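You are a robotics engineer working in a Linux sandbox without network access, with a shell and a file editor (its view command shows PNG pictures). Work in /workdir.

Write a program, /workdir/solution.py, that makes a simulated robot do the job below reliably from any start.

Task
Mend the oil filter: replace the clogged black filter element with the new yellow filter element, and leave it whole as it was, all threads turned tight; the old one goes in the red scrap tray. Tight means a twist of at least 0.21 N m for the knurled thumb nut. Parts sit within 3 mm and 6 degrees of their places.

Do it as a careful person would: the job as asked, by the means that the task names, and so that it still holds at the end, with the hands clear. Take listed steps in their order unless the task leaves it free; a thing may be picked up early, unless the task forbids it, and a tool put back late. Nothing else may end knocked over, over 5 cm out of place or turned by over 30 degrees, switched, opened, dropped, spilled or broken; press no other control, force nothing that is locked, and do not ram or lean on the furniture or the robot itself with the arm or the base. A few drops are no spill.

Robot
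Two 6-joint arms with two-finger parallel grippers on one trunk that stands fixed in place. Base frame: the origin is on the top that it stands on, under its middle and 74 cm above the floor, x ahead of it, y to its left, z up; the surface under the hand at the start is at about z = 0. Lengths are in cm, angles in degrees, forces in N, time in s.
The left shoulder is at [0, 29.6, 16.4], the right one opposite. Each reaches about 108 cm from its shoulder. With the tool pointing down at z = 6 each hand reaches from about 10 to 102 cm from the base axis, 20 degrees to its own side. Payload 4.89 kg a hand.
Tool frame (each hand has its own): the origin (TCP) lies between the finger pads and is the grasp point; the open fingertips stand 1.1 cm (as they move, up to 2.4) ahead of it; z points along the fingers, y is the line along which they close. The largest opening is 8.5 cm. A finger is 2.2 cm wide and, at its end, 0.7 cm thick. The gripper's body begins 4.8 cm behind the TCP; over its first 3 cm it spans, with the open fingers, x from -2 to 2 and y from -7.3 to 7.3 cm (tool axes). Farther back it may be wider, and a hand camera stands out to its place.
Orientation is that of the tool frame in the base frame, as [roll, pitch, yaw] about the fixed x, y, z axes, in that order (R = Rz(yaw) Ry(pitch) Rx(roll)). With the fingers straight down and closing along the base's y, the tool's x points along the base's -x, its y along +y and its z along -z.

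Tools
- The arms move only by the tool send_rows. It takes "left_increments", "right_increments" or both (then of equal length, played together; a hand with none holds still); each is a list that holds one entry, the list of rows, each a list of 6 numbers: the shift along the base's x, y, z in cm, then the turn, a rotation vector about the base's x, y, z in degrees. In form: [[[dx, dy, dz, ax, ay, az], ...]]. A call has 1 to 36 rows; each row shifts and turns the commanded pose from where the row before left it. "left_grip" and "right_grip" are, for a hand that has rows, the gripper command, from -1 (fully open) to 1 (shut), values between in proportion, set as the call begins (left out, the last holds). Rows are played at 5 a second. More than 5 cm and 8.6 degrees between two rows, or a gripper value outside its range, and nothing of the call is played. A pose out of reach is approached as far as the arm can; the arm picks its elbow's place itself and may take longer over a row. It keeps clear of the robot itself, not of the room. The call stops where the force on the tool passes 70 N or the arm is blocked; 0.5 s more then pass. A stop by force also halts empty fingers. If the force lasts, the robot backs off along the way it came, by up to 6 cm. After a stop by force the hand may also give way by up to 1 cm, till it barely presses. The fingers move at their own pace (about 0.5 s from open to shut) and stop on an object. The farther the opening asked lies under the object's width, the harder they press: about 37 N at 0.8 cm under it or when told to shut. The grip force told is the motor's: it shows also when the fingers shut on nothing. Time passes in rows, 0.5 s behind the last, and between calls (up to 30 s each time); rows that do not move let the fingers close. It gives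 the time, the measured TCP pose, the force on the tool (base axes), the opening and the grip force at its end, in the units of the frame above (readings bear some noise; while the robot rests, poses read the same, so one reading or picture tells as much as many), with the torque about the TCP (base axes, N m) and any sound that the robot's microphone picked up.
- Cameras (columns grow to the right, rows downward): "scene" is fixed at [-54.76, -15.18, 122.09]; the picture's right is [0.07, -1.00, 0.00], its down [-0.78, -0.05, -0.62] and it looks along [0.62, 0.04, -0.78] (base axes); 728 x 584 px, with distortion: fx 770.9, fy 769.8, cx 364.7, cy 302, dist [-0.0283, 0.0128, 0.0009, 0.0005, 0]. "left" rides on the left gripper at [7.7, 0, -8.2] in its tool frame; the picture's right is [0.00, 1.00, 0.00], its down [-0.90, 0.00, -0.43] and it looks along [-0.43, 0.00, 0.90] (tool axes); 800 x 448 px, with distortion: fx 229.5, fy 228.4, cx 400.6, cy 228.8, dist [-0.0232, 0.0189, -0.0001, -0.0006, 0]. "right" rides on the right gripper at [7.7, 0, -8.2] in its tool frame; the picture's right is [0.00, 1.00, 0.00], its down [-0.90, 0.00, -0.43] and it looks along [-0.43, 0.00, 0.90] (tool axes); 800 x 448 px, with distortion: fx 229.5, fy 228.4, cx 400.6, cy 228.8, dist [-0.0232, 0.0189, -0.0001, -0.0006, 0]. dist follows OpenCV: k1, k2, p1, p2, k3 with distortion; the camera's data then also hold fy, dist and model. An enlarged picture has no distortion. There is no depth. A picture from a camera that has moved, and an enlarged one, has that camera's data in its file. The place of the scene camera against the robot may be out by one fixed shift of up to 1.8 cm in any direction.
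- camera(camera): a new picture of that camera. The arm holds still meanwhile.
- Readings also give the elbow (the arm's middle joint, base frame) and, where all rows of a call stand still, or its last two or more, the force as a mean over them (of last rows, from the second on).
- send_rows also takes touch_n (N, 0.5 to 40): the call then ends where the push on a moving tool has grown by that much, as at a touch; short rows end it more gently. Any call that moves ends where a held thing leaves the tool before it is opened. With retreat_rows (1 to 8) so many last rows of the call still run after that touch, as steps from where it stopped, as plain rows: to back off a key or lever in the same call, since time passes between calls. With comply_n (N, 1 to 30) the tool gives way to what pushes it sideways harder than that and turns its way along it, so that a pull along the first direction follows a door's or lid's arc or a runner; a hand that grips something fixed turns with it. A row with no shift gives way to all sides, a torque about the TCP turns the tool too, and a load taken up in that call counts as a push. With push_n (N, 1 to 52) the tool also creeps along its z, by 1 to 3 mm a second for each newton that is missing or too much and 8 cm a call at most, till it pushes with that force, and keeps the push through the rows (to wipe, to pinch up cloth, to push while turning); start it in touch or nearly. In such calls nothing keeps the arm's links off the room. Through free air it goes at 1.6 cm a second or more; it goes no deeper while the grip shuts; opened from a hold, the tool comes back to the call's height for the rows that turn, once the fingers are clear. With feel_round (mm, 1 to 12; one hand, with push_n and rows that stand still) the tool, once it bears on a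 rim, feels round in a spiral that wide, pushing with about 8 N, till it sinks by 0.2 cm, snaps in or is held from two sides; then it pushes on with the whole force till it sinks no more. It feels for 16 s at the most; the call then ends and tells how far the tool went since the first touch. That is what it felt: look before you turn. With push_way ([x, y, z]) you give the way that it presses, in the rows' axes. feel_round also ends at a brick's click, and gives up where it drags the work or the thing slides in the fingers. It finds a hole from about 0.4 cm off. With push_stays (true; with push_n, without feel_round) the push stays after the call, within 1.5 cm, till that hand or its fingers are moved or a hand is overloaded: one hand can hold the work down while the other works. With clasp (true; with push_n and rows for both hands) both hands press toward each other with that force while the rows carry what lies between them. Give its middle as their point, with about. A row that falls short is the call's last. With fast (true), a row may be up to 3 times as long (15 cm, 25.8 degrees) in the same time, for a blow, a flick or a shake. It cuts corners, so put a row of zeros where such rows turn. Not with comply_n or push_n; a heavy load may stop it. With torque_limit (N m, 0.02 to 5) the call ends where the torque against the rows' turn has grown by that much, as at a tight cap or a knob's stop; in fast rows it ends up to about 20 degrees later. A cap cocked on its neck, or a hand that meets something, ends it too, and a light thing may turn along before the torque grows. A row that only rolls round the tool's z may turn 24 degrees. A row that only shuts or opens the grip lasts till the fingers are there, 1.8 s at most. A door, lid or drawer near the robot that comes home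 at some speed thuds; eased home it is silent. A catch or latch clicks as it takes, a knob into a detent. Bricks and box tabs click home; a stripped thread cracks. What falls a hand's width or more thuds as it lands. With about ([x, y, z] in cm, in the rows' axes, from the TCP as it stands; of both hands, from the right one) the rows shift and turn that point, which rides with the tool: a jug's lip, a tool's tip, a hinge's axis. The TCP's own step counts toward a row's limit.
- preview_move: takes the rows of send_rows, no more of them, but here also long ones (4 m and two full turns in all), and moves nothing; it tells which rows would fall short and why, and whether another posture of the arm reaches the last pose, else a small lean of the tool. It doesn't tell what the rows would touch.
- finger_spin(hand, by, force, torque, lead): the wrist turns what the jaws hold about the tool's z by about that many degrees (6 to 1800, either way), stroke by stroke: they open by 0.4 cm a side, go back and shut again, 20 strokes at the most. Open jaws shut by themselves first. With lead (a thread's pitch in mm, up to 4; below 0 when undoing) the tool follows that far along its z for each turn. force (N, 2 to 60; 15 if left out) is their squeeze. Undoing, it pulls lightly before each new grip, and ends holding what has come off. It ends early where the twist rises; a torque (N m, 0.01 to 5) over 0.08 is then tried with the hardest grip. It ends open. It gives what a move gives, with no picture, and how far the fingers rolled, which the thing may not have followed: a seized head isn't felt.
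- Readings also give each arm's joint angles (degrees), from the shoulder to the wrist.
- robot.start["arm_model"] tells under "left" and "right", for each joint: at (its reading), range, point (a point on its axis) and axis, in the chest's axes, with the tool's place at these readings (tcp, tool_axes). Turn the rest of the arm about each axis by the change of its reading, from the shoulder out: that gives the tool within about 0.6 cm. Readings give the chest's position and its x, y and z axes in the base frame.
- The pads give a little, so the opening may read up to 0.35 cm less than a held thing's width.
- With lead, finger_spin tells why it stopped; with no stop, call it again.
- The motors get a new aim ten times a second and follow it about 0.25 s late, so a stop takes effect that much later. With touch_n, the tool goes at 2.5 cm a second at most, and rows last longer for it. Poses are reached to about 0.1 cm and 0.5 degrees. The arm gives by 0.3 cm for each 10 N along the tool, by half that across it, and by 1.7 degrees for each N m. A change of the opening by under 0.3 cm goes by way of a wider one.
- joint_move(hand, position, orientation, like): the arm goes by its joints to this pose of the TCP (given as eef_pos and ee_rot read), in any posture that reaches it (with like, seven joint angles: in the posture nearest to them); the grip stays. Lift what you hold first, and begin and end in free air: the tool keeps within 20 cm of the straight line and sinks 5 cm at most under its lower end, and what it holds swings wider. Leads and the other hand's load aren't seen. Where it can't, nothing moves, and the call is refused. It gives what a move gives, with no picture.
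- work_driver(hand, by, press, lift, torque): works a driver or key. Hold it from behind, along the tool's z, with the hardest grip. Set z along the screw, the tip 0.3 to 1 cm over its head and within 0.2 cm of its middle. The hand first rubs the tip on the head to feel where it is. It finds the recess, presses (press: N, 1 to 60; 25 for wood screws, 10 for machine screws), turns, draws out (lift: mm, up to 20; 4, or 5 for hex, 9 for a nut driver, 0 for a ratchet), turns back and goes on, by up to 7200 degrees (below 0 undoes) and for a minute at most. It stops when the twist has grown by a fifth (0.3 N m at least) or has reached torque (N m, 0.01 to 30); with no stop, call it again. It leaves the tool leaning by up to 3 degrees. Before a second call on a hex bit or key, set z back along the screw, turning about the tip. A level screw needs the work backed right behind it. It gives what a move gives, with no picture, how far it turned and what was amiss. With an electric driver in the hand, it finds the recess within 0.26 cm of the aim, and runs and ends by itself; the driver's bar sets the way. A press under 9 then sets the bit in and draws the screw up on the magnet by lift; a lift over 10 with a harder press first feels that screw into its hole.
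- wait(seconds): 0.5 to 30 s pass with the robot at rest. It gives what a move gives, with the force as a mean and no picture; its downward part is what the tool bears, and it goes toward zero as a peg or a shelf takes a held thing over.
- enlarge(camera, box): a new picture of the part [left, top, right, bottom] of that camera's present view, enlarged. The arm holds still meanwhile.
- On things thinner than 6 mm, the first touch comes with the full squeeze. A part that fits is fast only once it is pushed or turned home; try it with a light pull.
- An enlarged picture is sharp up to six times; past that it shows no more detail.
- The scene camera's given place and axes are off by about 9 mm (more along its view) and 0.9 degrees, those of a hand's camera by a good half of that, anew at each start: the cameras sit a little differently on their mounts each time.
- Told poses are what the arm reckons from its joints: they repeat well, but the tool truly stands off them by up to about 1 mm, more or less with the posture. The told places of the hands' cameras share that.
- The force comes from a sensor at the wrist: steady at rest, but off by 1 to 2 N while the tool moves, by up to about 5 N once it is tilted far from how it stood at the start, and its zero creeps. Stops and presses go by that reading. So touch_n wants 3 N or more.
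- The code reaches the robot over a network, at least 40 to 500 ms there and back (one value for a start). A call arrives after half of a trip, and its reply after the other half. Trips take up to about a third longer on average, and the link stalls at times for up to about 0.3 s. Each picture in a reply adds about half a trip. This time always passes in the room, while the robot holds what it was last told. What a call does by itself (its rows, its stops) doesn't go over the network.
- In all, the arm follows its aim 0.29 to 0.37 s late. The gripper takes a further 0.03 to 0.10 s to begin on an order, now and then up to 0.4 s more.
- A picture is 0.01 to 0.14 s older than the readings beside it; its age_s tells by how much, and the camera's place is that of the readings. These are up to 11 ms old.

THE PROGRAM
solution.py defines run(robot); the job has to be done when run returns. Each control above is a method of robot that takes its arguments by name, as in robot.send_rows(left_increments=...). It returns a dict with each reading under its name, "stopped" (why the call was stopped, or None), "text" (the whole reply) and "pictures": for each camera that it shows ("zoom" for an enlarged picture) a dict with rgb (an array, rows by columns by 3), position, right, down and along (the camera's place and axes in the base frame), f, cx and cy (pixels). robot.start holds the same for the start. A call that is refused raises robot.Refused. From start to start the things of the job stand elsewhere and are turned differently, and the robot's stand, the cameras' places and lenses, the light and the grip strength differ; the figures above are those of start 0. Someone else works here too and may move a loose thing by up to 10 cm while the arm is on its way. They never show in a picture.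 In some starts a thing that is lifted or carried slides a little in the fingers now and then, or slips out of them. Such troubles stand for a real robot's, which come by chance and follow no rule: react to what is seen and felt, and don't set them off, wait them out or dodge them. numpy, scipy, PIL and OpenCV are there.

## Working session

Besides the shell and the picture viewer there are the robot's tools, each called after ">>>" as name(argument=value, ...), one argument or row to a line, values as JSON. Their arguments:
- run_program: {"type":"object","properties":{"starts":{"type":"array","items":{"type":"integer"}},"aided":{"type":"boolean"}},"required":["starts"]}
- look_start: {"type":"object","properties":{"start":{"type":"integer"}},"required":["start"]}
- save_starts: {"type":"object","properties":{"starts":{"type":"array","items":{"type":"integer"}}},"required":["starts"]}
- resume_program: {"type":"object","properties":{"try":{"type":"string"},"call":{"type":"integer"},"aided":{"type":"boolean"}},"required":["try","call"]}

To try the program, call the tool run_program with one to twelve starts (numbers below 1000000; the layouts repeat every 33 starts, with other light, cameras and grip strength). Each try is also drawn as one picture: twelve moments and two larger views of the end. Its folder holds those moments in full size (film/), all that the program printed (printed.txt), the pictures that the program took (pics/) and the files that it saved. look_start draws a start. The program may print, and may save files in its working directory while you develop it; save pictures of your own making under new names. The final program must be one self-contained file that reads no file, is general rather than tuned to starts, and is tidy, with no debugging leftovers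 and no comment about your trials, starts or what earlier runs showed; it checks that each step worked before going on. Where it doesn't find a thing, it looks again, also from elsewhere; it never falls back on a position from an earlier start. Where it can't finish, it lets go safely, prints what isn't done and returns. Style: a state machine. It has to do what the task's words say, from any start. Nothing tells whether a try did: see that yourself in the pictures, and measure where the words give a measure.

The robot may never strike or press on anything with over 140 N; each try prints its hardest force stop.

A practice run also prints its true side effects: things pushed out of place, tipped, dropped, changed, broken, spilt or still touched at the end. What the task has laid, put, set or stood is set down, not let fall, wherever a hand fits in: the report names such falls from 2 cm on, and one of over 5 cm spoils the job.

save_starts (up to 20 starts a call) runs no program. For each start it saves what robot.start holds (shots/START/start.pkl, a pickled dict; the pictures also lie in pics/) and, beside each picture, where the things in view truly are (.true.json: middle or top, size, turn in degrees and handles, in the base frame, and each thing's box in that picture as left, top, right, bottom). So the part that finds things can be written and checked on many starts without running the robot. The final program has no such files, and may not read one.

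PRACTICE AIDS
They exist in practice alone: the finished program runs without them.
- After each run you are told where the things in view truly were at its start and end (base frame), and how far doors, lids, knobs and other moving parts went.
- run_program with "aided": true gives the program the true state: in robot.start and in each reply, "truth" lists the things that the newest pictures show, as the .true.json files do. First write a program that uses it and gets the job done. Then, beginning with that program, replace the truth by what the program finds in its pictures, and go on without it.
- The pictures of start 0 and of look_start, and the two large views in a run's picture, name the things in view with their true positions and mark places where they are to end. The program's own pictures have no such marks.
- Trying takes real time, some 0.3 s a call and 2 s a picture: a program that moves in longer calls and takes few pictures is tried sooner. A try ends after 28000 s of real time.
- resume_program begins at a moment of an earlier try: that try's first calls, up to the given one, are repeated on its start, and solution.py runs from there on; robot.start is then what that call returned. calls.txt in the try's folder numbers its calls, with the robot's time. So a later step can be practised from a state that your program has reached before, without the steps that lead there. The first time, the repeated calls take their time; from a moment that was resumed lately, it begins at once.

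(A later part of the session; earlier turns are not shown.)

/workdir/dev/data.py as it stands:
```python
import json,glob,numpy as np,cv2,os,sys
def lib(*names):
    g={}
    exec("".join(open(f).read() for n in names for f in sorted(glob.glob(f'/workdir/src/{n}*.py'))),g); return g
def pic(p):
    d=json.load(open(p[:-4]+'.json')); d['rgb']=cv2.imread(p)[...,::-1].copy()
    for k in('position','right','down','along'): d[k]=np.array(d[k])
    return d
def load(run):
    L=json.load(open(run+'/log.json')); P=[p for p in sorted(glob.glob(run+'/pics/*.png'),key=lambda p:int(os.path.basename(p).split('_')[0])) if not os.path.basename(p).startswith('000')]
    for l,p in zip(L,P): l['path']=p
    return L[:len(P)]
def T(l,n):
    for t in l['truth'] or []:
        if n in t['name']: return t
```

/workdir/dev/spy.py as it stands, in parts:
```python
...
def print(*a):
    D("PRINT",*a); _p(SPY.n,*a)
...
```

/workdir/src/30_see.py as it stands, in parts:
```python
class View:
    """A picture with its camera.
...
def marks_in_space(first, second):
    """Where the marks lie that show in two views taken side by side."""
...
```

```bash
cd /workdir && cut -c1-200 runs/016_start133/detail.txt | head -150; ls runs/016_start134/pics | wc -l; python3 -c "
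import sys; sys.path.insert(0,'dev')
from data import *
L=load('runs/016_start134')
for i,l in enumerate(L): print(i,os.path.basename(l['path']),l['tag'])
" | sed -n 14,90p
```

```text
  0    0.0  look_round
  2    2.1   survey
 16   19.1    -> None [ 25.63 -10.34] [ 25.49 -25.29   2.9    0.     0.     0.  ] [21.84 14.22  1.4  87.4   0.    0.  ] 116 sup 0 lik 0.98 [1.8s]
 16   19.1  learn_left_camera
 20   31.2   hover left [ 22.63 -10.34  24.    90.     0.     0.  ] clr 7.8 45 
 24   36.1   hover left [ 25.63 -10.34  18.5    0.     0.     0.  ] clr 3.6 45 
 28   42.3   hover left [  22.73   -9.56   24.   -105.      0.      0.  ] clr 7.8 45 
 31   46.9   hover left [  25.63  -10.34   18.5  -195.      0.      0.  ] clr 3.6 45 
 33   48.0   learn_camera left [26.13 -9.98] [ 0.19  0.14 -0.77  0.34 -0.19  0.13] [1.02 1.02 0.96] sup 1.0 lik 0 
 33   48.0  get_element_ready
 33   48.0  learn_right_camera
 37   59.9   hover right [ 26.13 -12.98  24.   180.     0.     0.  ] clr 7.8 -45 
 41   64.8   hover right [26.13 -9.98 18.5  90.    0.    0.  ] clr 3.6 -45 
 45   70.9   hover right [ 25.35 -12.88  24.   -15.     0.     0.  ] clr 7.8 -45 
 48   75.5   hover right [  26.13   -9.98   18.5  -105.      0.      0.  ] clr 3.6 -45 
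 50   76.4   learn_camera right [ 26.03 -10.04] [ 0.06  0.25  0.1  -0.06 -0.13  0.38] [1.02 1.02 0.96] sup 1.0 lik 0 
 52   79.2     hover right [  26.03  -10.04   14.4  -105.      0.      0.  ] clr 8.9 -45 
 52   79.2    arc (np.float64(-112.89), np.float64(187.11)) 
 55   83.5    examine right thumb nut True [ 26.03 -10.03  12.85   0.     0.     0.  ] sup 1.0 lik 0.93 ERR [ 0.03 -0.03  0.05] 0 
 74  106.9   gauge_stud . [26.03 -9.96] 
 74  106.9   learn_camera right [ 26.03 -10.03] [ 0.09  0.25  0.03 -0.05 -0.02  0.49] [1.02 1.02 0.96] sup 1.0 lik 0 
 74  106.9  remove_nut
 74  106.9   lift_off thumb nut
 74  106.9    unscrew
 75  108.5      hover right [  26.03   -9.96   14.4  -120.      0.      0.  ] clr 9.1 -45 
 75  108.5     arc (np.float64(-112.79), np.float64(187.21)) 
 78  110.7     examine right thumb nut True [26.01 -9.97 12.94  0.    0.    0.  ] sup 0.98 lik 0.92 ERR [0.01 0.03 0.14] 0 
 87  127.1     thread_holds True 0.5 [-0.7 -0.6 -3.9] 14.65 
 92  140.0     thread_holds True -0.6 [ 5.   1.8 -0.4] 14.79 
 97  153.1     thread_holds True -0.2 [ 1.4  3.9 -0.5] 14.96 
102  166.5     thread_holds True 0.1 [ 1.4  3.9 -0.4] 15.13 
107  179.5     thread_holds True -0.5 [1.7 4.  0. ] 15.27 
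112  192.3     thread_holds True 0.0 [ 1.6  3.5 -0.2] 15.46 
117  205.6     thread_holds True -0.1 [ 1.8  4.  -0.5] 15.59 
121  217.8     thread_holds False 0.0 [ 0.3 -0.1 -1.3] 16.01 
123  221.2   set_aside right
123  221.2    free_spot right [ 40. -16.] 
124  223.9    hover right [ 40.  -16.    2.4 120.    0.    0. ] clr 4.0 -45 
125  223.9    is_bare True 
126  223.9    measure_grasp right True [-0.21  0.09 -2.08  0.  ] [ 39.76 -16.3   18.21] sup 0.98 lik 0.92 ERR [-0.04 -0.   -0.09] 0 
129  231.8        ! ["stopped in row 6 (right hand): the force on the tool changed by as much as was asked; the commanded pose now lies on the row's line, as far along as the tool got"] [39.77, -16.11
130  231.8     measure_grasp right True [-0.2   0.05 -2.08  0.  ] [ 39.82 -16.3    0.79] sup 0.99 lik 0.91 ERR [ 0.02 -0.   -0.11] 0 
130  231.8    lower right -0.06 [ 0.4 -0.1  0.7] sup 0 lik 0 
133  235.4    examine right thumb nut False [ 39.82 -16.3    0.85   0.     0.     0.  ] sup 0.98 lik 0.3 ERR [ 0.02 -0.   -0.05] 0 
133  235.4    find right thumb nut
135  235.4     examine right thumb nut False [ 39.82 -16.3    0.85   0.     0.     0.  ] sup 0.99 lik 0.83 ERR [ 0.02 -0.   -0.05] 0 
136  235.4     examine right thumb nut True [ 50.63   5.6    1.6  309.2   90.     0.  ] sup 0.78 lik 0.6 ERR [10.83 21.9   0.7 ] 0 
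136  235.4  remove_housing
136  235.4   lift_off housing
137  241.8    hover right [ 26.03  -9.96   9.   120.     0.     0.  ] clr 3.9 -45 
139  243.1    examine right housing True [25.99 -9.95  7.88  0.    0.    0.  ] sup 0.94 lik 0.94 ERR [-0.01  0.05 -0.22] 0 
146  259.8   set_aside right
146  259.8    free_spot right [ 10. -14.] 
147  261.9    hover right [ 10.  -14.    4.8 120.    0.    0. ] clr 4.5 -45 
148  261.9    is_bare True 
149  261.9    measure_grasp right True [-0.04  0.02 -1.02 -0.  ] [  9.94 -14.18  18.78] sup 0.8 lik 0.82 ERR [ 0.04 -0.08 -0.02] 0 
152  269.6        ! ["stopped in row 6 (right hand): the force on the tool changed by as much as was asked; the commanded pose now lies on the row's line, as far along as the tool got"] [9.94, -14.05,
153  269.6     measure_grasp right True [-0.1   0.05 -0.98 -0.  ] [  9.94 -14.17   3.88] sup 0.76 lik 0.88 ERR [ 0.04 -0.07 -0.02] 0 
153  269.6    lower right -0.02 [ 0.  -0.3  0.5] sup 0 lik 0 
156  273.1    examine right housing True [  9.96 -14.13   3.9    0.     0.     0.  ] sup 0.77 lik 0.86 ERR [ 0.06 -0.03  0.  ] 0 
156  273.1  scrap_old_element
156  273.1   lift_off old element
157  275.6    hover right [ 26.03  -9.96   9.   120.     0.     0.  ] clr 3.5 -45 
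159  276.8    examine right old element True [ 26.06 -10.05   7.11   0.     0.     0.  ] sup 0.97 lik 0.59 ERR [ 0.06 -0.05  0.01] 0 
163  290.3   put_in_tray right
164  293.3    hover right [ 21.84  14.22   5.2  120.     0.     0.  ] clr 3.4 -45 
165  293.3    find_tray right None [21.96 14.43  1.4  87.34  0.    0.  ] sup 0 lik 0.98 
166  293.3    measure_grasp right True [-0.04  0.05 -1.97  0.  ] [21.81 14.25 17.8 ] sup 0.95 lik 0.23 ERR [0.01 0.05 0.  ] 0 
170  301.7        ! ["stopped in row 10 (right hand): the force on the tool changed by as much as was asked; the commanded pose now lies on the row's line, as far along as the tool got"] [21.82, 14.19
171  301.7     measure_grasp right True [-0.05  0.05 -2.03 -0.  ] [21.8  14.12  3.27] sup 0.96 lik 0.97 ERR [ 0.   -0.08 -0.03] 0 
171  301.7    lower right -0.03 [ 0.2 -0.3  0.6] sup 0 lik 0 
174  305.1    examine right old element False [21.8  14.12  3.3   0.    0.    0.  ] sup 0.99 lik 0.16 ERR [ 0.   -0.08  0.  ] 0 
174  305.1    find right old element
176  305.1     examine right old element False [21.8  14.12  3.3   0.    0.    0.  ] sup 0.93 lik 0.44 ERR [ 0.   -0.08  0.  ] 0 
177  305.1     examine right old element False [21.8  14.12  3.3   0.    0.    0.  ] sup 0.38 lik 0.54 ERR [ 0.   -0.08  0.  ] 0 
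179  314.1     hover right [22. -6. 40.  0.  0.  0.] clr 10.8 -45 
181  314.1     examine right old element True [21.91 14.22  2.9   0.    0.    0.  ] sup 0.94 lik 0.64 ERR [ 0.11  0.02 -0.4 ] 0 
182  314.1   find_tray right None [21.89 13.98  1.4  87.94  0.    0.  ] sup 0 lik 0.93 
182  314.1  fit_new_element
182  314.1   slide_on new element
182  314.1    pick_up right new element (0,)
183  319.8     hover right new element [ 25.49 -25.29   4.8    0.     0.     0.  ] clr 2.6 -45 
185  320.8     examine right new element True [ 25.76 -25.15   2.9    0.     0.     0.  ] sup 1.0 lik 0.98 ERR [-0.04 -0.05  0.  ] 0 
191  329.6     examine right new element True [ 25.76 -25.13   2.9    0.     0.     0.  ] sup 1.0 lik 0.99 ERR [-0.04 -0.03  0.  ] 0 
194  334.2     examine right new element True [ 25.72 -25.12   2.9    0.     0.     0.  ] sup 1.0 lik 0.98 ERR [-0.08 -0.02  0.  ] 0 
198  341.3    hover right [26.05 -9.96  9.04  0.   -0.3   0.  ] clr 4.2 -45 
199  341.3    measure_grasp right True [ 0.02 -0.09 -1.95  0.3 ] [25.98 -9.97 17.8 ] sup 0.98 lik 0.89 ERR [-0.02 -0.07  0.  ] 0 
201  342.7    measure_grasp right True [-0.   -0.08 -1.99  0.3 ] [25.99 -9.98 17.25] sup 0.97 lik 0.89 ERR [-0.01  0.02 -0.05] 0 
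202  349.5        ! ["stopped in row 28 (right hand): the force on the tool changed by as much as was asked; the commanded pose now lies on the row's line, as far along as the tool got"] [25.98, -9.91
203  349.5     measure_grasp right True [ 0.03 -0.06 -1.99  0.3 ] [26.02 -9.97  7.08] sup 0.92 lik 0.84 ERR [ 0.02 -0.07 -0.02] 0 
203  349.5    lower right -0.02 [-0.9 -0.7  1. ] sup 0 lik 0 
206  352.7   examine right new element True [25.97 -9.98  7.27  0.    0.    0.  ] sup 1.0 lik 0.98 ERR [-0.03 -0.08  0.17] 0 
206  352.7  fit_housing
206  352.7   slide_on housing
206  352.7    pick_up right housing (0,)
207  355.4     hover right housing [  9.96 -14.13   4.8    0.     0.     0.  ] clr 6.4 -45 
209  356.6     examine right housing True [  9.9  -14.16   3.9    0.     0.     0.  ] sup 0.9 lik 0.91 ERR [ 0.   -0.06  0.  ] 0 
215  364.8     examine right housing True [  9.88 -14.14   3.9    0.     0.     0.  ] sup 0.91 lik 0.91 ERR [-0.02 -0.04  0.  ] 0 
221  373.1     examine right housing True [  9.89 -14.13   3.9    0.     0.     0.  ] sup 0.77 lik 0.91 ERR [-0.01 -0.03  0.  ] 0 
228  383.1    hover right [26.12 -9.96  9.07  0.    0.4   0.  ] clr 3.9 -45 
229  383.1    measure_grasp right True [-0.07 -0.07 -1.02 -0.4 ] [26.07 -9.97 18.75] sup 0.81 lik 0.8 ERR [-0.03 -0.07 -0.05] 0 
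232  385.6    measure_grasp right True [-0.08 -0.06 -1.   -0.4 ] [26.05 -9.94 18.27] sup 0.8 lik 0.79 ERR [-0.05 -0.04 -0.03] 0 
233  391.1        ! ["stopped in row 22 (right hand): the force on the tool changed by as much as was asked; the commanded pose now lies on the row's line, as far along as the tool got"] [26.13, -9.88
234  391.1     measure_grasp right True [-0.06 -0.08 -1.11 -0.4 ] [26.07 -9.96 10.52] sup 0.77 lik 0.85 ERR [-0.03 -0.06 -0.08] 1 
234  391.1    lower right 2.42 [-0.2 -0.4 -1.3] sup 0 lik 0 
236  392.9    measure_grasp right True [-0.06 -0.08 -1.1  -0.4 ] [26.07 -9.98 11.3 ] sup 0.74 lik 0.86 ERR [-0.03 -0.08 -0.  ] 1 
237  395.5        ! ["stopped in row 7 (right hand): the force on the tool changed by as much as was asked; the commanded pose now lies on the row's line, as far along as the tool got"] [26.15, -9.93,
238  395.5     measure_grasp right True [-0.08 -0.05 -1.1  -0.4 ] [26.07 -9.98  9.38] sup 0.77 lik 0.87 ERR [-0.03  0.02 -0.02] 1 
238  395.5    lower right 1.28 [-0.5 -1.  -1.4] sup 0 lik 0 
240  397.1    measure_grasp right True [-0.04 -0.05 -1.09 -0.4 ] [ 26.06 -10.    10.17] sup 0.75 lik 0.85 ERR [ 0.06  0.   -0.03] 1 
244  400.6    measure_grasp right True [-0.03 -0.07 -1.11 -0.4 ] [26.2  -9.98 10.13] sup 0.82 lik 0.85 ERR [ 0.1   0.02 -0.07] 2 
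245  402.6        ! ["stopped in row 4 (right hand): the force on the tool changed by as much as was asked; the commanded pose now lies on the row's line, as far along as the tool got"] [26.29, -9.91,
246  402.6     measure_grasp right True [-0.09 -0.05 -1.09 -4.34] [26.2  -9.97  9.39] sup 0.83 lik 0.9 ERR [-0.    0.03 -0.01] 4 
246  402.6    lower right 1.29 [-0.4 -0.7 -1.8] sup 0 lik 0 
248  404.1    measure_grasp right True [-0.15 -0.06 -1.08 -4.34] [26.18 -9.96 10.23] sup 0.83 lik 0.88 ERR [-0.02 -0.06 -0.07] 4 
250  405.6    measure_grasp right True [-0.14 -0.07 -1.08 -4.34] [25.93 -9.95 10.29] sup 0.81 lik 0.89 ERR [-0.07 -0.05 -0.01] 1 
251  407.7        ! ["stopped in row 5 (right hand): the force on the tool changed by as much as was asked; the commanded pose now lies on the row's line, as far along as the tool got"] [26.15, -9.91,
252  407.7     measure_grasp right True [-0.13 -0.07 -1.03 -4.34] [25.94 -9.98  9.43] sup 0.84 lik 0.89 ERR [-0.06 -0.08  0.03] 1 
252  407.7    lower right 1.33 [-0.6 -1.2 -1.3] sup 0 lik 0 
254  409.4    measure_grasp right True [-0.13 -0.05 -1.06 -4.34] [25.94 -9.94 10.22] sup 0.83 lik 0.89 ERR [-0.06 -0.04  0.02] 1 
259  413.8    measure_grasp right True [-0.1  -0.09 -1.11 -4.34] [26.06 -9.94 10.19] sup 0.75 lik 0.88 ERR [ 0.06 -0.04 -0.11] 1 
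264  418.2    measure_grasp right True [-0.09 -0.08 -1.07 -4.34] [26.08 -9.92 10.26] sup 0.75 lik 0.88 ERR [ 0.08 -0.02 -0.04] 1 
269  424.1        ! ["stopped in row 2 (right hand): the force on the tool changed by as much as was asked; the commanded pose now lies on the row's line, as far along as the tool got"] [26.22, -9.85,
270  424.1     measure_grasp right True [-0.1  -0.05 -1.05 -4.34] [26.04 -9.9  10.25] sup 0.76 lik 0.89 ERR [ 0.04 -0.   -0.05] 1 
270  424.1    lower right 2.15 [ 0.3 -2.5 -0.9] sup 0 lik 0 
272  425.7    measure_grasp right True [-0.1  -0.06 -1.07 -4.34] [26.03 -9.92 11.1 ] sup 0.76 lik 0.88 ERR [ 0.03 -0.02  0.  ] 1 
277  430.2    measure_grasp right True [-0.12 -0.07 -1.04 -4.34] [ 26.08 -10.07  11.16] sup 0.78 lik 0.88 ERR [-0.02 -0.07 -0.04] 1 
278  433.4        ! ["stopped in row 10 (right hand): the force on the tool changed by as much as was asked; the commanded pose now lies on the row's line, as far along as the tool got"] [26.23, -9.99
279  433.4     measure_grasp right True [-0.09 -0.06 -1.07 -4.34] [ 26.06 -10.05   8.05] sup 0.76 lik 0.85 ERR [-0.04 -0.05 -0.05] 0 
279  433.4    lower right -0.05 [ 0.1 -0.5  0.9] sup 0 lik 0 
282  436.8   examine right housing True [ 26.01 -10.09   8.21   0.     0.     0.  ] sup 0.94 lik 0.91 ERR [-0.09 -0.09  0.11] 0 
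282  436.8  fit_nut
282  436.8   screw_down
282  436.8    pick_up right thumb nut (0, -12, -22)
282  436.8  PRINT Trouble: no room for the right hand.
282  436.8  recover
283  438.6  fit_nut
283  438.6   screw_down
283  438.6    pick_up right thumb nut (0, -12, -22)
283  438.6  PRINT Trouble: no room for the right hand.
283  438.6  recover
284  439.9  fit_nut
284  439.9   screw_down
284  439.9    pick_up right thumb nut (0, -12, -22)
284  439.9  PRINT Trouble: no room for the right hand.
284  439.9  recover
285  441.1  fit_nut
285  441.1   screw_down
285  441.1    pick_up right thumb nut (0, -12, -22)
285  441.1  PRINT Trouble: no room for the right hand.
320
13 054_zoom.png learn_right_camera 
14 059_zoom.png learn_right_camera 
15 063_zoom.png learn_right_camera 
16 069_zoom.png learn_right_camera /gauge_stud /examine thumb nut
17 077_zoom.png learn_right_camera /gauge_stud 
18 086_zoom.png learn_right_camera /gauge_stud 
19 093_zoom.png lift_off thumb nut/unscrew /examine thumb nut
20 152_right.png remove_nut /set_aside 
21 155_right.png remove_nut /set_aside 
22 156_zoom.png remove_nut /set_aside /measure_grasp 
23 160_zoom.png set_aside /lower /measure_grasp 
24 164_zoom.png remove_nut /set_aside /examine thumb nut
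25 167_zoom.png remove_housing /lift_off housing/examine housing
26 175_right.png remove_housing /set_aside 
27 176_zoom.png remove_housing /set_aside /measure_grasp 
28 181_zoom.png set_aside /lower /measure_grasp 
29 184_zoom.png remove_housing /set_aside /examine housing
30 187_zoom.png scrap_old_element /lift_off old element/examine old element
31 197_right.png scrap_old_element /put_in_tray /find_tray 
32 198_zoom.png scrap_old_element /put_in_tray /measure_grasp 
33 202_right.png scrap_old_element /put_in_tray 
34 204_zoom.png put_in_tray /lower /measure_grasp 
35 207_zoom.png scrap_old_element /put_in_tray /examine old element
36 208_right.png scrap_old_element /find_tray 
37 216_zoom.png slide_on new element/pick_up new element/examine new element
38 220_zoom.png slide_on new element/pick_up new element/examine new element
39 227_zoom.png slide_on new element/pick_up new element/examine new element
40 233_left.png fit_new_element /slide_on new element/set_aside 
41 234_zoom.png slide_on new element/set_aside /measure_grasp 
42 239_zoom.png set_aside /lower /measure_grasp 
43 242_zoom.png slide_on new element/set_aside /examine new element
44 249_zoom.png slide_on new element/pick_up new element/examine new element
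45 256_zoom.png slide_on new element/pick_up new element/examine new element
46 259_zoom.png slide_on new element/pick_up new element/examine new element
47 268_zoom.png fit_new_element /slide_on new element/measure_grasp 
48 271_zoom.png fit_new_element /slide_on new element/measure_grasp 
49 275_zoom.png fit_new_element /slide_on new element/measure_grasp 
50 281_zoom.png slide_on new element/lower /measure_grasp 
51 283_zoom.png fit_new_element /slide_on new element/measure_grasp 
52 285_zoom.png slide_on new element/lower /measure_grasp 
53 288_zoom.png fit_new_element /slide_on new element/measure_grasp 
54 290_zoom.png slide_on new element/lower /measure_grasp 
55 292_zoom.png fit_new_element /slide_on new element/measure_grasp 
56 294_zoom.png fit_new_element /slide_on new element/measure_grasp 
57 297_zoom.png fit_new_element /slide_on new element/measure_grasp 
58 302_zoom.png slide_on new element/lower /measure_grasp 
59 305_zoom.png fit_new_element /examine new element
60 308_zoom.png slide_on housing/pick_up housing/examine housing
61 312_zoom.png slide_on housing/pick_up housing/examine housing
62 316_zoom.png slide_on housing/pick_up housing/examine housing
63 321_zoom.png fit_housing /slide_on housing/measure_grasp 
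64 323_zoom.png fit_housing /slide_on housing/measure_grasp 
65 325_zoom.png fit_housing /slide_on housing/measure_grasp 
66 327_zoom.png slide_on housing/lower /measure_grasp 
67 329_zoom.png fit_housing /slide_on housing/measure_grasp 
68 332_zoom.png slide_on housing/lower /measure_grasp 
69 334_zoom.png fit_housing /slide_on housing/measure_grasp 
70 339_zoom.png fit_housing /slide_on housing/measure_grasp 
71 341_zoom.png slide_on housing/lower /measure_grasp 
72 343_zoom.png fit_housing /slide_on housing/measure_grasp 
73 345_zoom.png fit_housing /slide_on housing/measure_grasp 
74 347_zoom.png slide_on housing/lower /measure_grasp 
75 349_zoom.png fit_housing /slide_on housing/measure_grasp 
76 351_zoom.png fit_housing /slide_on housing/measure_grasp 
77 353_zoom.png slide_on housing/lower /measure_grasp 
78 357_zoom.png fit_housing /examine housing
79 360_zoom.png screw_down /pick_up thumb nut/examine thumb nut
80 362_right.png fit_nut /screw_down /find thumb nut
81 365_right.png fit_nut /screw_down /find thumb nut
82 367_right.png fit_nut /screw_down /find thumb nut
83 369_right.png fit_nut /screw_down /find thumb nut
84 371_right.png fit_nut /screw_down /find thumb nut
85 374_right.png fit_nut /screw_down /find thumb nut
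86 375_zoom.png screw_down /find thumb nut/examine thumb nut
87 378_zoom.png screw_down /pick_up thumb nut/examine thumb nut
88 380_right.png fit_nut /screw_down /find thumb nut
89 383_right.png fit_nut /screw_down /find thumb nut
```

```bash
cd /workdir
sed -n '238,242p;283,286p' runs/016_start134/calls.txt | cut -c1-200; cat > solution.py <<'E'
import numpy as np
def show(r,tag):
    extra=[l for l in r["text"].split("\n") if not l.startswith(("left_","right_","chest","time_s","left joints","right joints","head pan"))]
    t=[(x['name'][:12],x['centre'],x['tilt']) for x in r.get('truth',[]) if 'hous' in x['name'] or 'yellow' in x['name']]
    print(tag,r['time_s'],r['right_eef_pos'],r['right_ee_rot'],r['right_ft_force'],r['right_grip_width'],r['stopped'],extra,t)
def run(robot):
    show(robot.start,'start')
    r=robot.send_rows(right_increments=[[[0]*6]*5],push_n=10,feel_round=3); show(r,'feel')
    r=robot.camera(camera='right'); print([(x['name'][:12],x['centre'],x['tilt']) for x in r.get('truth',[]) if 'hous' in x['name'] or 'yellow' in x['name']])
    r=robot.wait(seconds=0.5); show(r,'wait')
E
```

```text
238 437.8 s send_rows
239 438.9 s send_rows
240 444.8 s send_rows
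241 445.0 s enlarge
242 446.5 s send_rows
283 495.2 s enlarge
284 500.7 s send_rows
285 500.9 s enlarge
286 502.4 s send_rows
```

>>> resume_program(
  try="016_start134",
  call=240,
  aided=true,
)

```text
start 134: the program ran to its end; ended at 454 s after 3 calls; force stops 0; side effects: of element is still touched; picture: runs/017_start134/film.png
truly, at the start (base frame, cm): yellow filter element middle [6.6, -21.1, 2.9], turned 73.0 degrees; blue filter housing middle [11.0, 0.0, 8.1], turned -90.0 degrees; knurled thumb nut middle [11.0, 0.0, 12.8], turned -90.0 degrees; leaflet middle [35.4, -13.0, 13.3], turned -87.0 degrees
truly, at the end (base frame, cm): yellow filter element middle [10.9, 0.0, 7.1], turned -122.0 degrees; blue filter housing middle [16.1, -16.1, 3.9], turned -89.0 degrees; knurled thumb nut middle [2.5, -11.7, 0.9], turned -91.0 degrees; clogged black filter element middle [9.4, 17.4, 3.3], turned 15.0 degrees; red scrap tray top [9.1, 17.5, 0.4], turned -70.0 degrees; red scrap tray middle [9.1, 17.5, 1.4], turned -70.0 degrees; leaflet middle [35.4, -13.0, 13.3], turned -87.0 degrees
start 444.8 [11.22, -0.11, 10.06] [-179.9, 0.3, -30.0] [0.1, -0.4, -0.2] 4.4 stopped in row 26 (right hand): the force on the tool changed by as much as was asked; the commanded pose now lies on the row's line, as far along as the tool got ["stopped in row 26 (right hand): the force on the tool changed by as much as was asked; the commanded pose now lies on the row's line, as far along as the tool got"] [('yellow filte', [11.1, 0.0, 8.2], 0), ('blue filter ', [16.1, -16.1, 3.9], 0)]
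feel 452.7 [11.01, -0.1, 9.0] [-179.4, -0.3, -29.5] [1.7, 0.5, 1.6] 4.4 stopped in row 5 (right hand): it sank and bears again, or is held from two sides; the commanded pose is now the measured one ['the right tool went since the first touch: [-0.18, 0.05, 0.03]', 'stopped in row 5 (right hand): it sank and bears again, or is held from two sides; the commanded pose is now the measured one'] [('yellow filte', [10.9, 0.0, 7.1], 1), ('blue filter ', [16.1, -16.1, 3.9], 0)]
[('yellow filte', [10.9, 0.0, 7.1], 1), ('blue filter ', [16.1, -16.1, 3.9], 0)]
wait 454.3 [11.01, -0.09, 9.0] [-179.4, -0.3, -29.5] [1.1, -0.3, 1.0] 4.4 None [] [('yellow filte', [10.9, 0.0, 7.1], 1), ('blue filter ', [16.1, -16.1, 3.9], 0)]
```

>>> resume_program(
  try="016_start134",
  call=284,
  aided=true,
)

```text
start 134: the program ran to its end; ended at 510 s after 3 calls; force stops 0; side effects: of can is still touched; picture: runs/018_start134/film.png
truly, at the start (base frame, cm): yellow filter element middle [6.6, -21.1, 2.9], turned 73.0 degrees; blue filter housing middle [11.0, 0.0, 8.1], turned -90.0 degrees; knurled thumb nut middle [11.0, 0.0, 12.8], turned -90.0 degrees; leaflet middle [35.4, -13.0, 13.3], turned -87.0 degrees
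truly, at the end (base frame, cm): yellow filter element middle [11.0, -0.1, 7.1], turned -122.0 degrees; blue filter housing middle [10.9, 0.0, 8.1], turned -73.0 degrees; knurled thumb nut middle [2.5, -11.7, 0.9], turned -91.0 degrees; clogged black filter element middle [9.4, 17.4, 3.3], turned 15.0 degrees; red scrap tray top [9.1, 17.5, 0.4], turned -70.0 degrees; red scrap tray middle [9.1, 17.5, 1.4], turned -70.0 degrees; leaflet middle [35.4, -13.0, 13.3], turned -87.0 degrees
start 500.7 [10.98, -0.04, 11.52] [179.9, 0.4, -15.0] [0.4, -0.3, -0.8] 5.72 stopped in row 22 (right hand): the force on the tool changed by as much as was asked; the commanded pose now lies on the row's line, as far along as the tool got ["stopped in row 22 (right hand): the force on the tool changed by as much as was asked; the commanded pose now lies on the row's line, as far along as the tool got"] [('yellow filte', [11.0, -0.1, 7.1], 0), ('blue filter ', [11.0, -0.1, 10.6], 0)]
feel 507.8 [10.91, 0.0, 9.02] [179.9, -0.1, -15.6] [0.9, 0.0, 1.1] 5.72 stopped in row 5 (right hand): it sank and bears again, or is held from two sides; the commanded pose is now the measured one ['the right tool went since the first touch: [-0.1, -0.01, -0.02]', 'stopped in row 5 (right hand): it sank and bears again, or is held from two sides; the commanded pose is now the measured one'] [('yellow filte', [11.0, -0.1, 7.1], 0), ('blue filter ', [10.9, 0.0, 8.1], 0)]
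[('yellow filte', [11.0, -0.1, 7.1], 0), ('blue filter ', [10.9, 0.0, 8.1], 0)]
wait 509.4 [10.91, -0.01, 9.02] [179.9, -0.1, -15.6] [0.7, 0.3, 0.5] 5.72 None [] [('yellow filte', [11.0, -0.1, 7.1], 0), ('blue filter ', [10.9, 0.0, 8.1], 0)]
```

```bash
cd /workdir
python3 -c "
import sys; sys.path.insert(0,'dev')
from data import *
L=load('runs/016_start133')
for i,l in enumerate(L):
    if 20<i<44: print(i,os.path.basename(l['path']),l['tag'])
"; sed -n 150,175p runs/016_start134/detail.txt | cut -c1-170; cat dev/mont.py
```

```text
21 155_zoom.png remove_nut /set_aside /measure_grasp 
22 160_zoom.png set_aside /lower /measure_grasp 
23 163_zoom.png remove_nut /set_aside /examine thumb nut
24 164_right.png remove_nut /set_aside /find thumb nut
25 165_zoom.png set_aside /find thumb nut/examine thumb nut
26 166_zoom.png set_aside /find thumb nut/examine thumb nut
27 170_zoom.png remove_housing /lift_off housing/examine housing
28 180_right.png remove_housing /set_aside 
29 181_zoom.png remove_housing /set_aside /measure_grasp 
30 185_zoom.png set_aside /lower /measure_grasp 
31 188_zoom.png remove_housing /set_aside /examine housing
32 192_zoom.png scrap_old_element /lift_off old element/examine old element
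33 199_right.png scrap_old_element /put_in_tray /find_tray 
34 200_zoom.png scrap_old_element /put_in_tray /measure_grasp 
35 203_right.png scrap_old_element /put_in_tray 
36 205_zoom.png put_in_tray /lower /measure_grasp 
37 208_zoom.png scrap_old_element /put_in_tray /examine old element
38 209_right.png scrap_old_element /put_in_tray /find old element
39 211_zoom.png put_in_tray /find old element/examine old element
40 212_zoom.png put_in_tray /find old element/examine old element
41 215_right.png scrap_old_element /put_in_tray /find old element
42 216_zoom.png put_in_tray /find old element/examine old element
43 217_right.png scrap_old_element /find_tray 
308  522.8    measure_grasp right True [-0.01 -0.07 -0.99  0.3 ] [10.99  0.1  10.53] sup 0.9 lik 0.9 ERR [-0.01  0.1  -0.07] 0 
309  525.8        ! ["stopped in row 8 (right hand): the force on the tool changed by as much as was asked; the commanded pose now lies on the row's line, as far along as
310  525.8     measure_grasp right True [ 0.02 -0.07 -0.98  0.3 ] [10.97  0.14  8.06] sup 0.85 lik 0.84 ERR [-0.03  0.04 -0.04] 0 
310  525.8    lower right -0.04 [ 0.2 -0.2  1. ] sup 0 lik 0 
313  529.3   examine right housing True [10.88  0.15  7.94  0.    0.    0.  ] sup 0.93 lik 0.81 ERR [-0.12  0.05 -0.16] 0 
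313  529.3  fit_nut
313  529.3   screw_down
313  529.3    pick_up right thumb nut (0,)
314  533.0     hover right thumb nut [  2.39 -11.61   2.5   90.     0.     0.  ] clr 2.9 -45 
316  534.2     examine right thumb nut False [  2.39 -11.61   0.85   0.     0.     0.  ] sup 1.0 lik 0.48 ERR [-0.11  0.09 -0.05] 0 
316  534.2  PRINT Trouble: the thumb nut has been moved.
316  534.2  recover
317  535.9  fit_nut
317  535.9   screw_down
317  535.9    find right thumb nut
320  541.0     hover right [22. -6. 40.  0.  0.  0.] clr 10.8 -45 
322  544.2     hover right [ 30. -22.  40.   0.   0.   0.] clr 10.8 -45 
324  548.6     hover right [34.  6. 40.  0.  0.  0.] clr 10.8 -45 
326  555.2     hover right [ 30. -12.  40. 180.   0.   0.] clr 10.8 -45 
328  558.6     hover right [ 24.   8.  40. 180.   0.   0.] clr 10.8 -45 
330  558.6     examine right thumb nut True [  2.32 -11.53   0.85   0.     0.     0.  ] sup 0.99 lik 0.96 ERR [-0.18  0.17 -0.05] 0 
330  558.6    pick_up right thumb nut (0,)
331  564.5     hover right thumb nut [  2.32 -11.53   2.5   90.     0.     0.  ] clr 3.2 -45 
333  565.6     examine right thumb nut False [  2.32 -11.53   0.85   0.     0.     0.  ] sup 1.0 lik 0.51 ERR [-0.18  0.17 -0.05] 0 
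333  565.6  PRINT Trouble: the thumb nut has been moved.
333  565.6  recover
import sys,glob
from PIL import Image, ImageDraw
# usage: mont.py out cols width files...
out,cols,w=sys.argv[1],int(sys.argv[2]),int(sys.argv[3]); fs=sys.argv[4:]
ims=[Image.open(f).convert("RGB") for f in fs]
ims=[i.resize((w,int(i.height*w/i.width)),Image.LANCZOS) for i in ims]
rows=[ims[k:k+cols] for k in range(0,len(ims),cols)]
H=[max(i.height for i in r) for r in rows]
M=Image.new("RGB",(w*cols,sum(H))); y=0; k=0
for r,h in zip(rows,H):
    for j,i in enumerate(r):
        M.paste(i,(j*w,y)); ImageDraw.Draw(M).text((j*w+3,y+3),"/".join(fs[k].split("/")[-3::2])[-34:],fill=(0,255,0)); k+=1
    y+=h
M.save(out)
```

```bash
cd /workdir && rm -f dev/a.png && A=runs/016_start133/pics; B=runs/016_start134/pics; python3 dev/mont.py dev/a.png 3 520 $A/163_zoom.png $A/164_right.png $A/166_zoom.png $A/208_zoom.png $B/152_right.png $B/360_zoom.png && echo ok
```

```text
ok
```

View /workdir/dev/a.png

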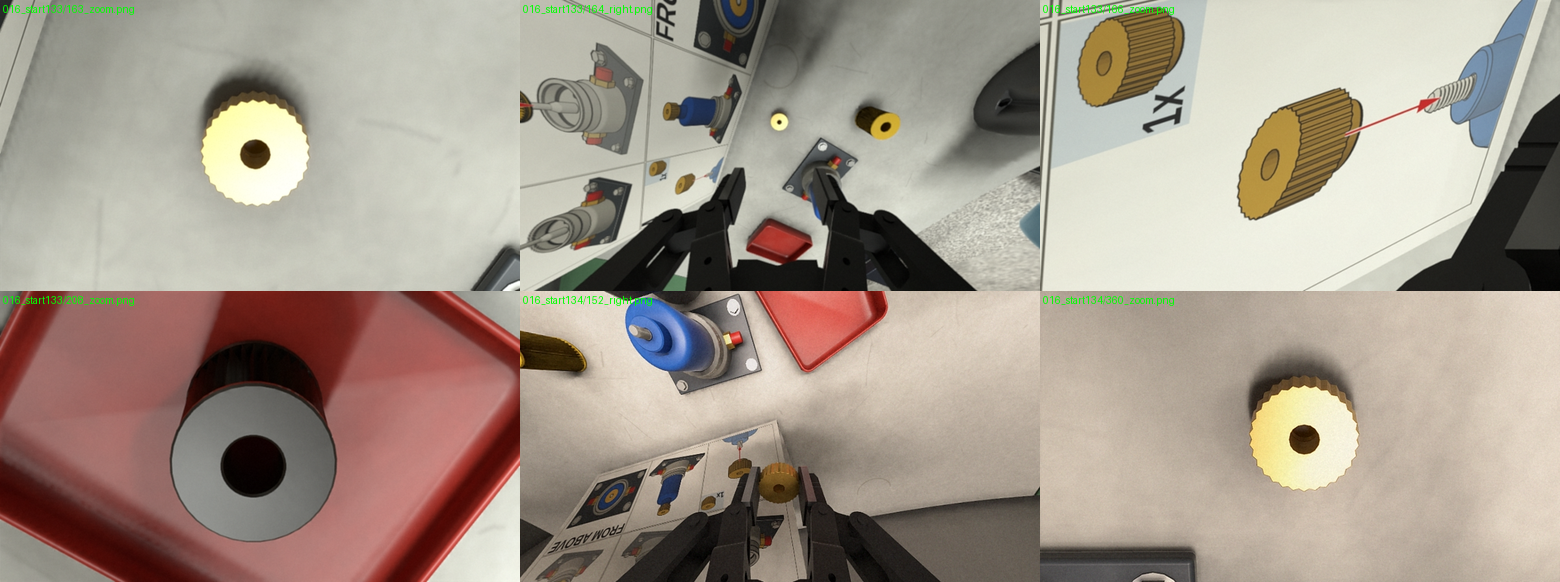

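```bash
cd /workdir && cat > dev/eval_map.py <<'E'
import sys; sys.path.insert(0,'/workdir/dev')
from data import *
g=lib('10','30'); globals().update(g)
from scipy.spatial.transform import Rotation as R
for run in sys.argv[1:]:
    L=load(run)[:6]; V=[View(pic(l['path']),np.zeros(6),np.ones(3)) for l in L]
    lf=[T(l,'leaflet') for l in L if T(l,'leaflet')][0]
    m=np.vstack([marks_in_space(*p) for p in zip(V[::2],V[1::2])]); m=m[(m[:,2]>2)&(m[:,2]<35)]
    loc=(m-lf['centre'])@R.from_euler('z',lf.get('yaw',lf.get('turn',0)),degrees=True).as_matrix()
    if run==sys.argv[1]: print(lf)
    k=(np.abs(loc[:,0])<30)&(np.abs(loc[:,1])<8)
    print(run,len(m),k.sum(),np.percentile(loc[k],[0.5,99.5],axis=0).round(1).tolist())
    im=np.full((300,600,3),255,np.uint8)
    for p in loc[k]: cv2.circle(im,(int(300+p[0]*10),int(150-p[2]*10)),3,(0,0,int(128+p[1]*15)),-1)
    s=lf['size']; cv2.rectangle(im,(int(300-s[0]*5),int(150-s[2]*5)),(int(300+s[0]*5),int(150+s[2]*5)),(0,200,0))
    cv2.imwrite(f'/tmp/map_{os.path.basename(run)}.png',im)
E
rm -f /tmp/map_* dev/a.png; python3 dev/eval_map.py runs/016_start133 runs/016_start134 runs/015_start1{13,16,19,20,22,24,25} && python3 dev/mont.py dev/a.png 3 500 /tmp/map_*
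```

```text
{'name': 'leaflet', 'centre': [56.1, -12.8, 13.3], 'size': [42.0, 19.3, 26.5], 'yaw': -84.0, 'tilt': 0, 'foot_top_z': [0.0, 26.5]}
runs/016_start133 530 343 [[-21.0, -7.9, -10.1], [21.1, 4.8, 13.4]]
runs/016_start134 881 696 [[-20.1, -7.9, -9.5], [20.5, 5.9, 13.3]]
runs/015_start113 731 593 [[-21.0, -8.0, -10.0], [20.2, 5.5, 13.1]]
runs/015_start116 819 708 [[-21.6, -7.9, -11.1], [21.1, 6.3, 12.6]]
runs/015_start119 603 466 [[-21.6, -8.0, -11.1], [21.6, 5.7, 14.3]]
runs/015_start120 678 476 [[-21.3, -7.9, -8.5], [20.8, 5.0, 12.1]]
runs/015_start122 564 437 [[-20.6, -7.9, -10.7], [19.7, 5.6, 13.0]]Traceback (most recent call last):
  File "/workdir/dev/eval_map.py", line 7, in <module>
    lf=[T(l,'leaflet') for l in L if T(l,'leaflet')][0]
       ~~~~~~~~~~~~~~~~~~~~~~~~~~~~~~~~~~~~~~~~~~~~~^^^
IndexError: list index out of range
```

```bash
cd /workdir && sed -i 's/np.abs(loc\[:,1\])<8/np.abs(loc[:,1])<12/' dev/eval_map.py; rm -f /tmp/map_* dev/a.png; python3 dev/eval_map.py runs/016_start133 runs/016_start134 runs/015_start1{13,16,19,20,22,25,27} && python3 dev/mont.py dev/a.png 3 450 /tmp/map_*
```

```text
{'name': 'leaflet', 'centre': [56.1, -12.8, 13.3], 'size': [42.0, 19.3, 26.5], 'yaw': -84.0, 'tilt': 0, 'foot_top_z': [0.0, 26.5]}
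runs/016_start133 530 402 [[-21.0, -11.5, -11.3], [21.1, 4.8, 13.1]]
runs/016_start134 881 745 [[-19.9, -9.5, -11.0], [20.6, 7.6, 13.2]]
runs/015_start113 731 639 [[-21.1, -9.3, -11.0], [20.1, 5.5, 13.1]]
runs/015_start116 819 722 [[-21.6, -9.3, -11.1], [21.1, 6.3, 12.6]]
runs/015_start119 603 498 [[-21.6, -9.9, -11.1], [21.4, 5.7, 13.9]]
runs/015_start120 678 566 [[-21.2, -10.5, -11.1], [21.0, 5.1, 12.0]]
runs/015_start122 564 454 [[-20.6, -9.5, -11.2], [19.7, 5.6, 13.0]]
runs/015_start125 726 625 [[-19.6, -8.4, -11.2], [20.9, 5.8, 11.7]]
runs/015_start127 615 499 [[-20.0, -9.6, -11.2], [21.6, 5.1, 12.5]]
```

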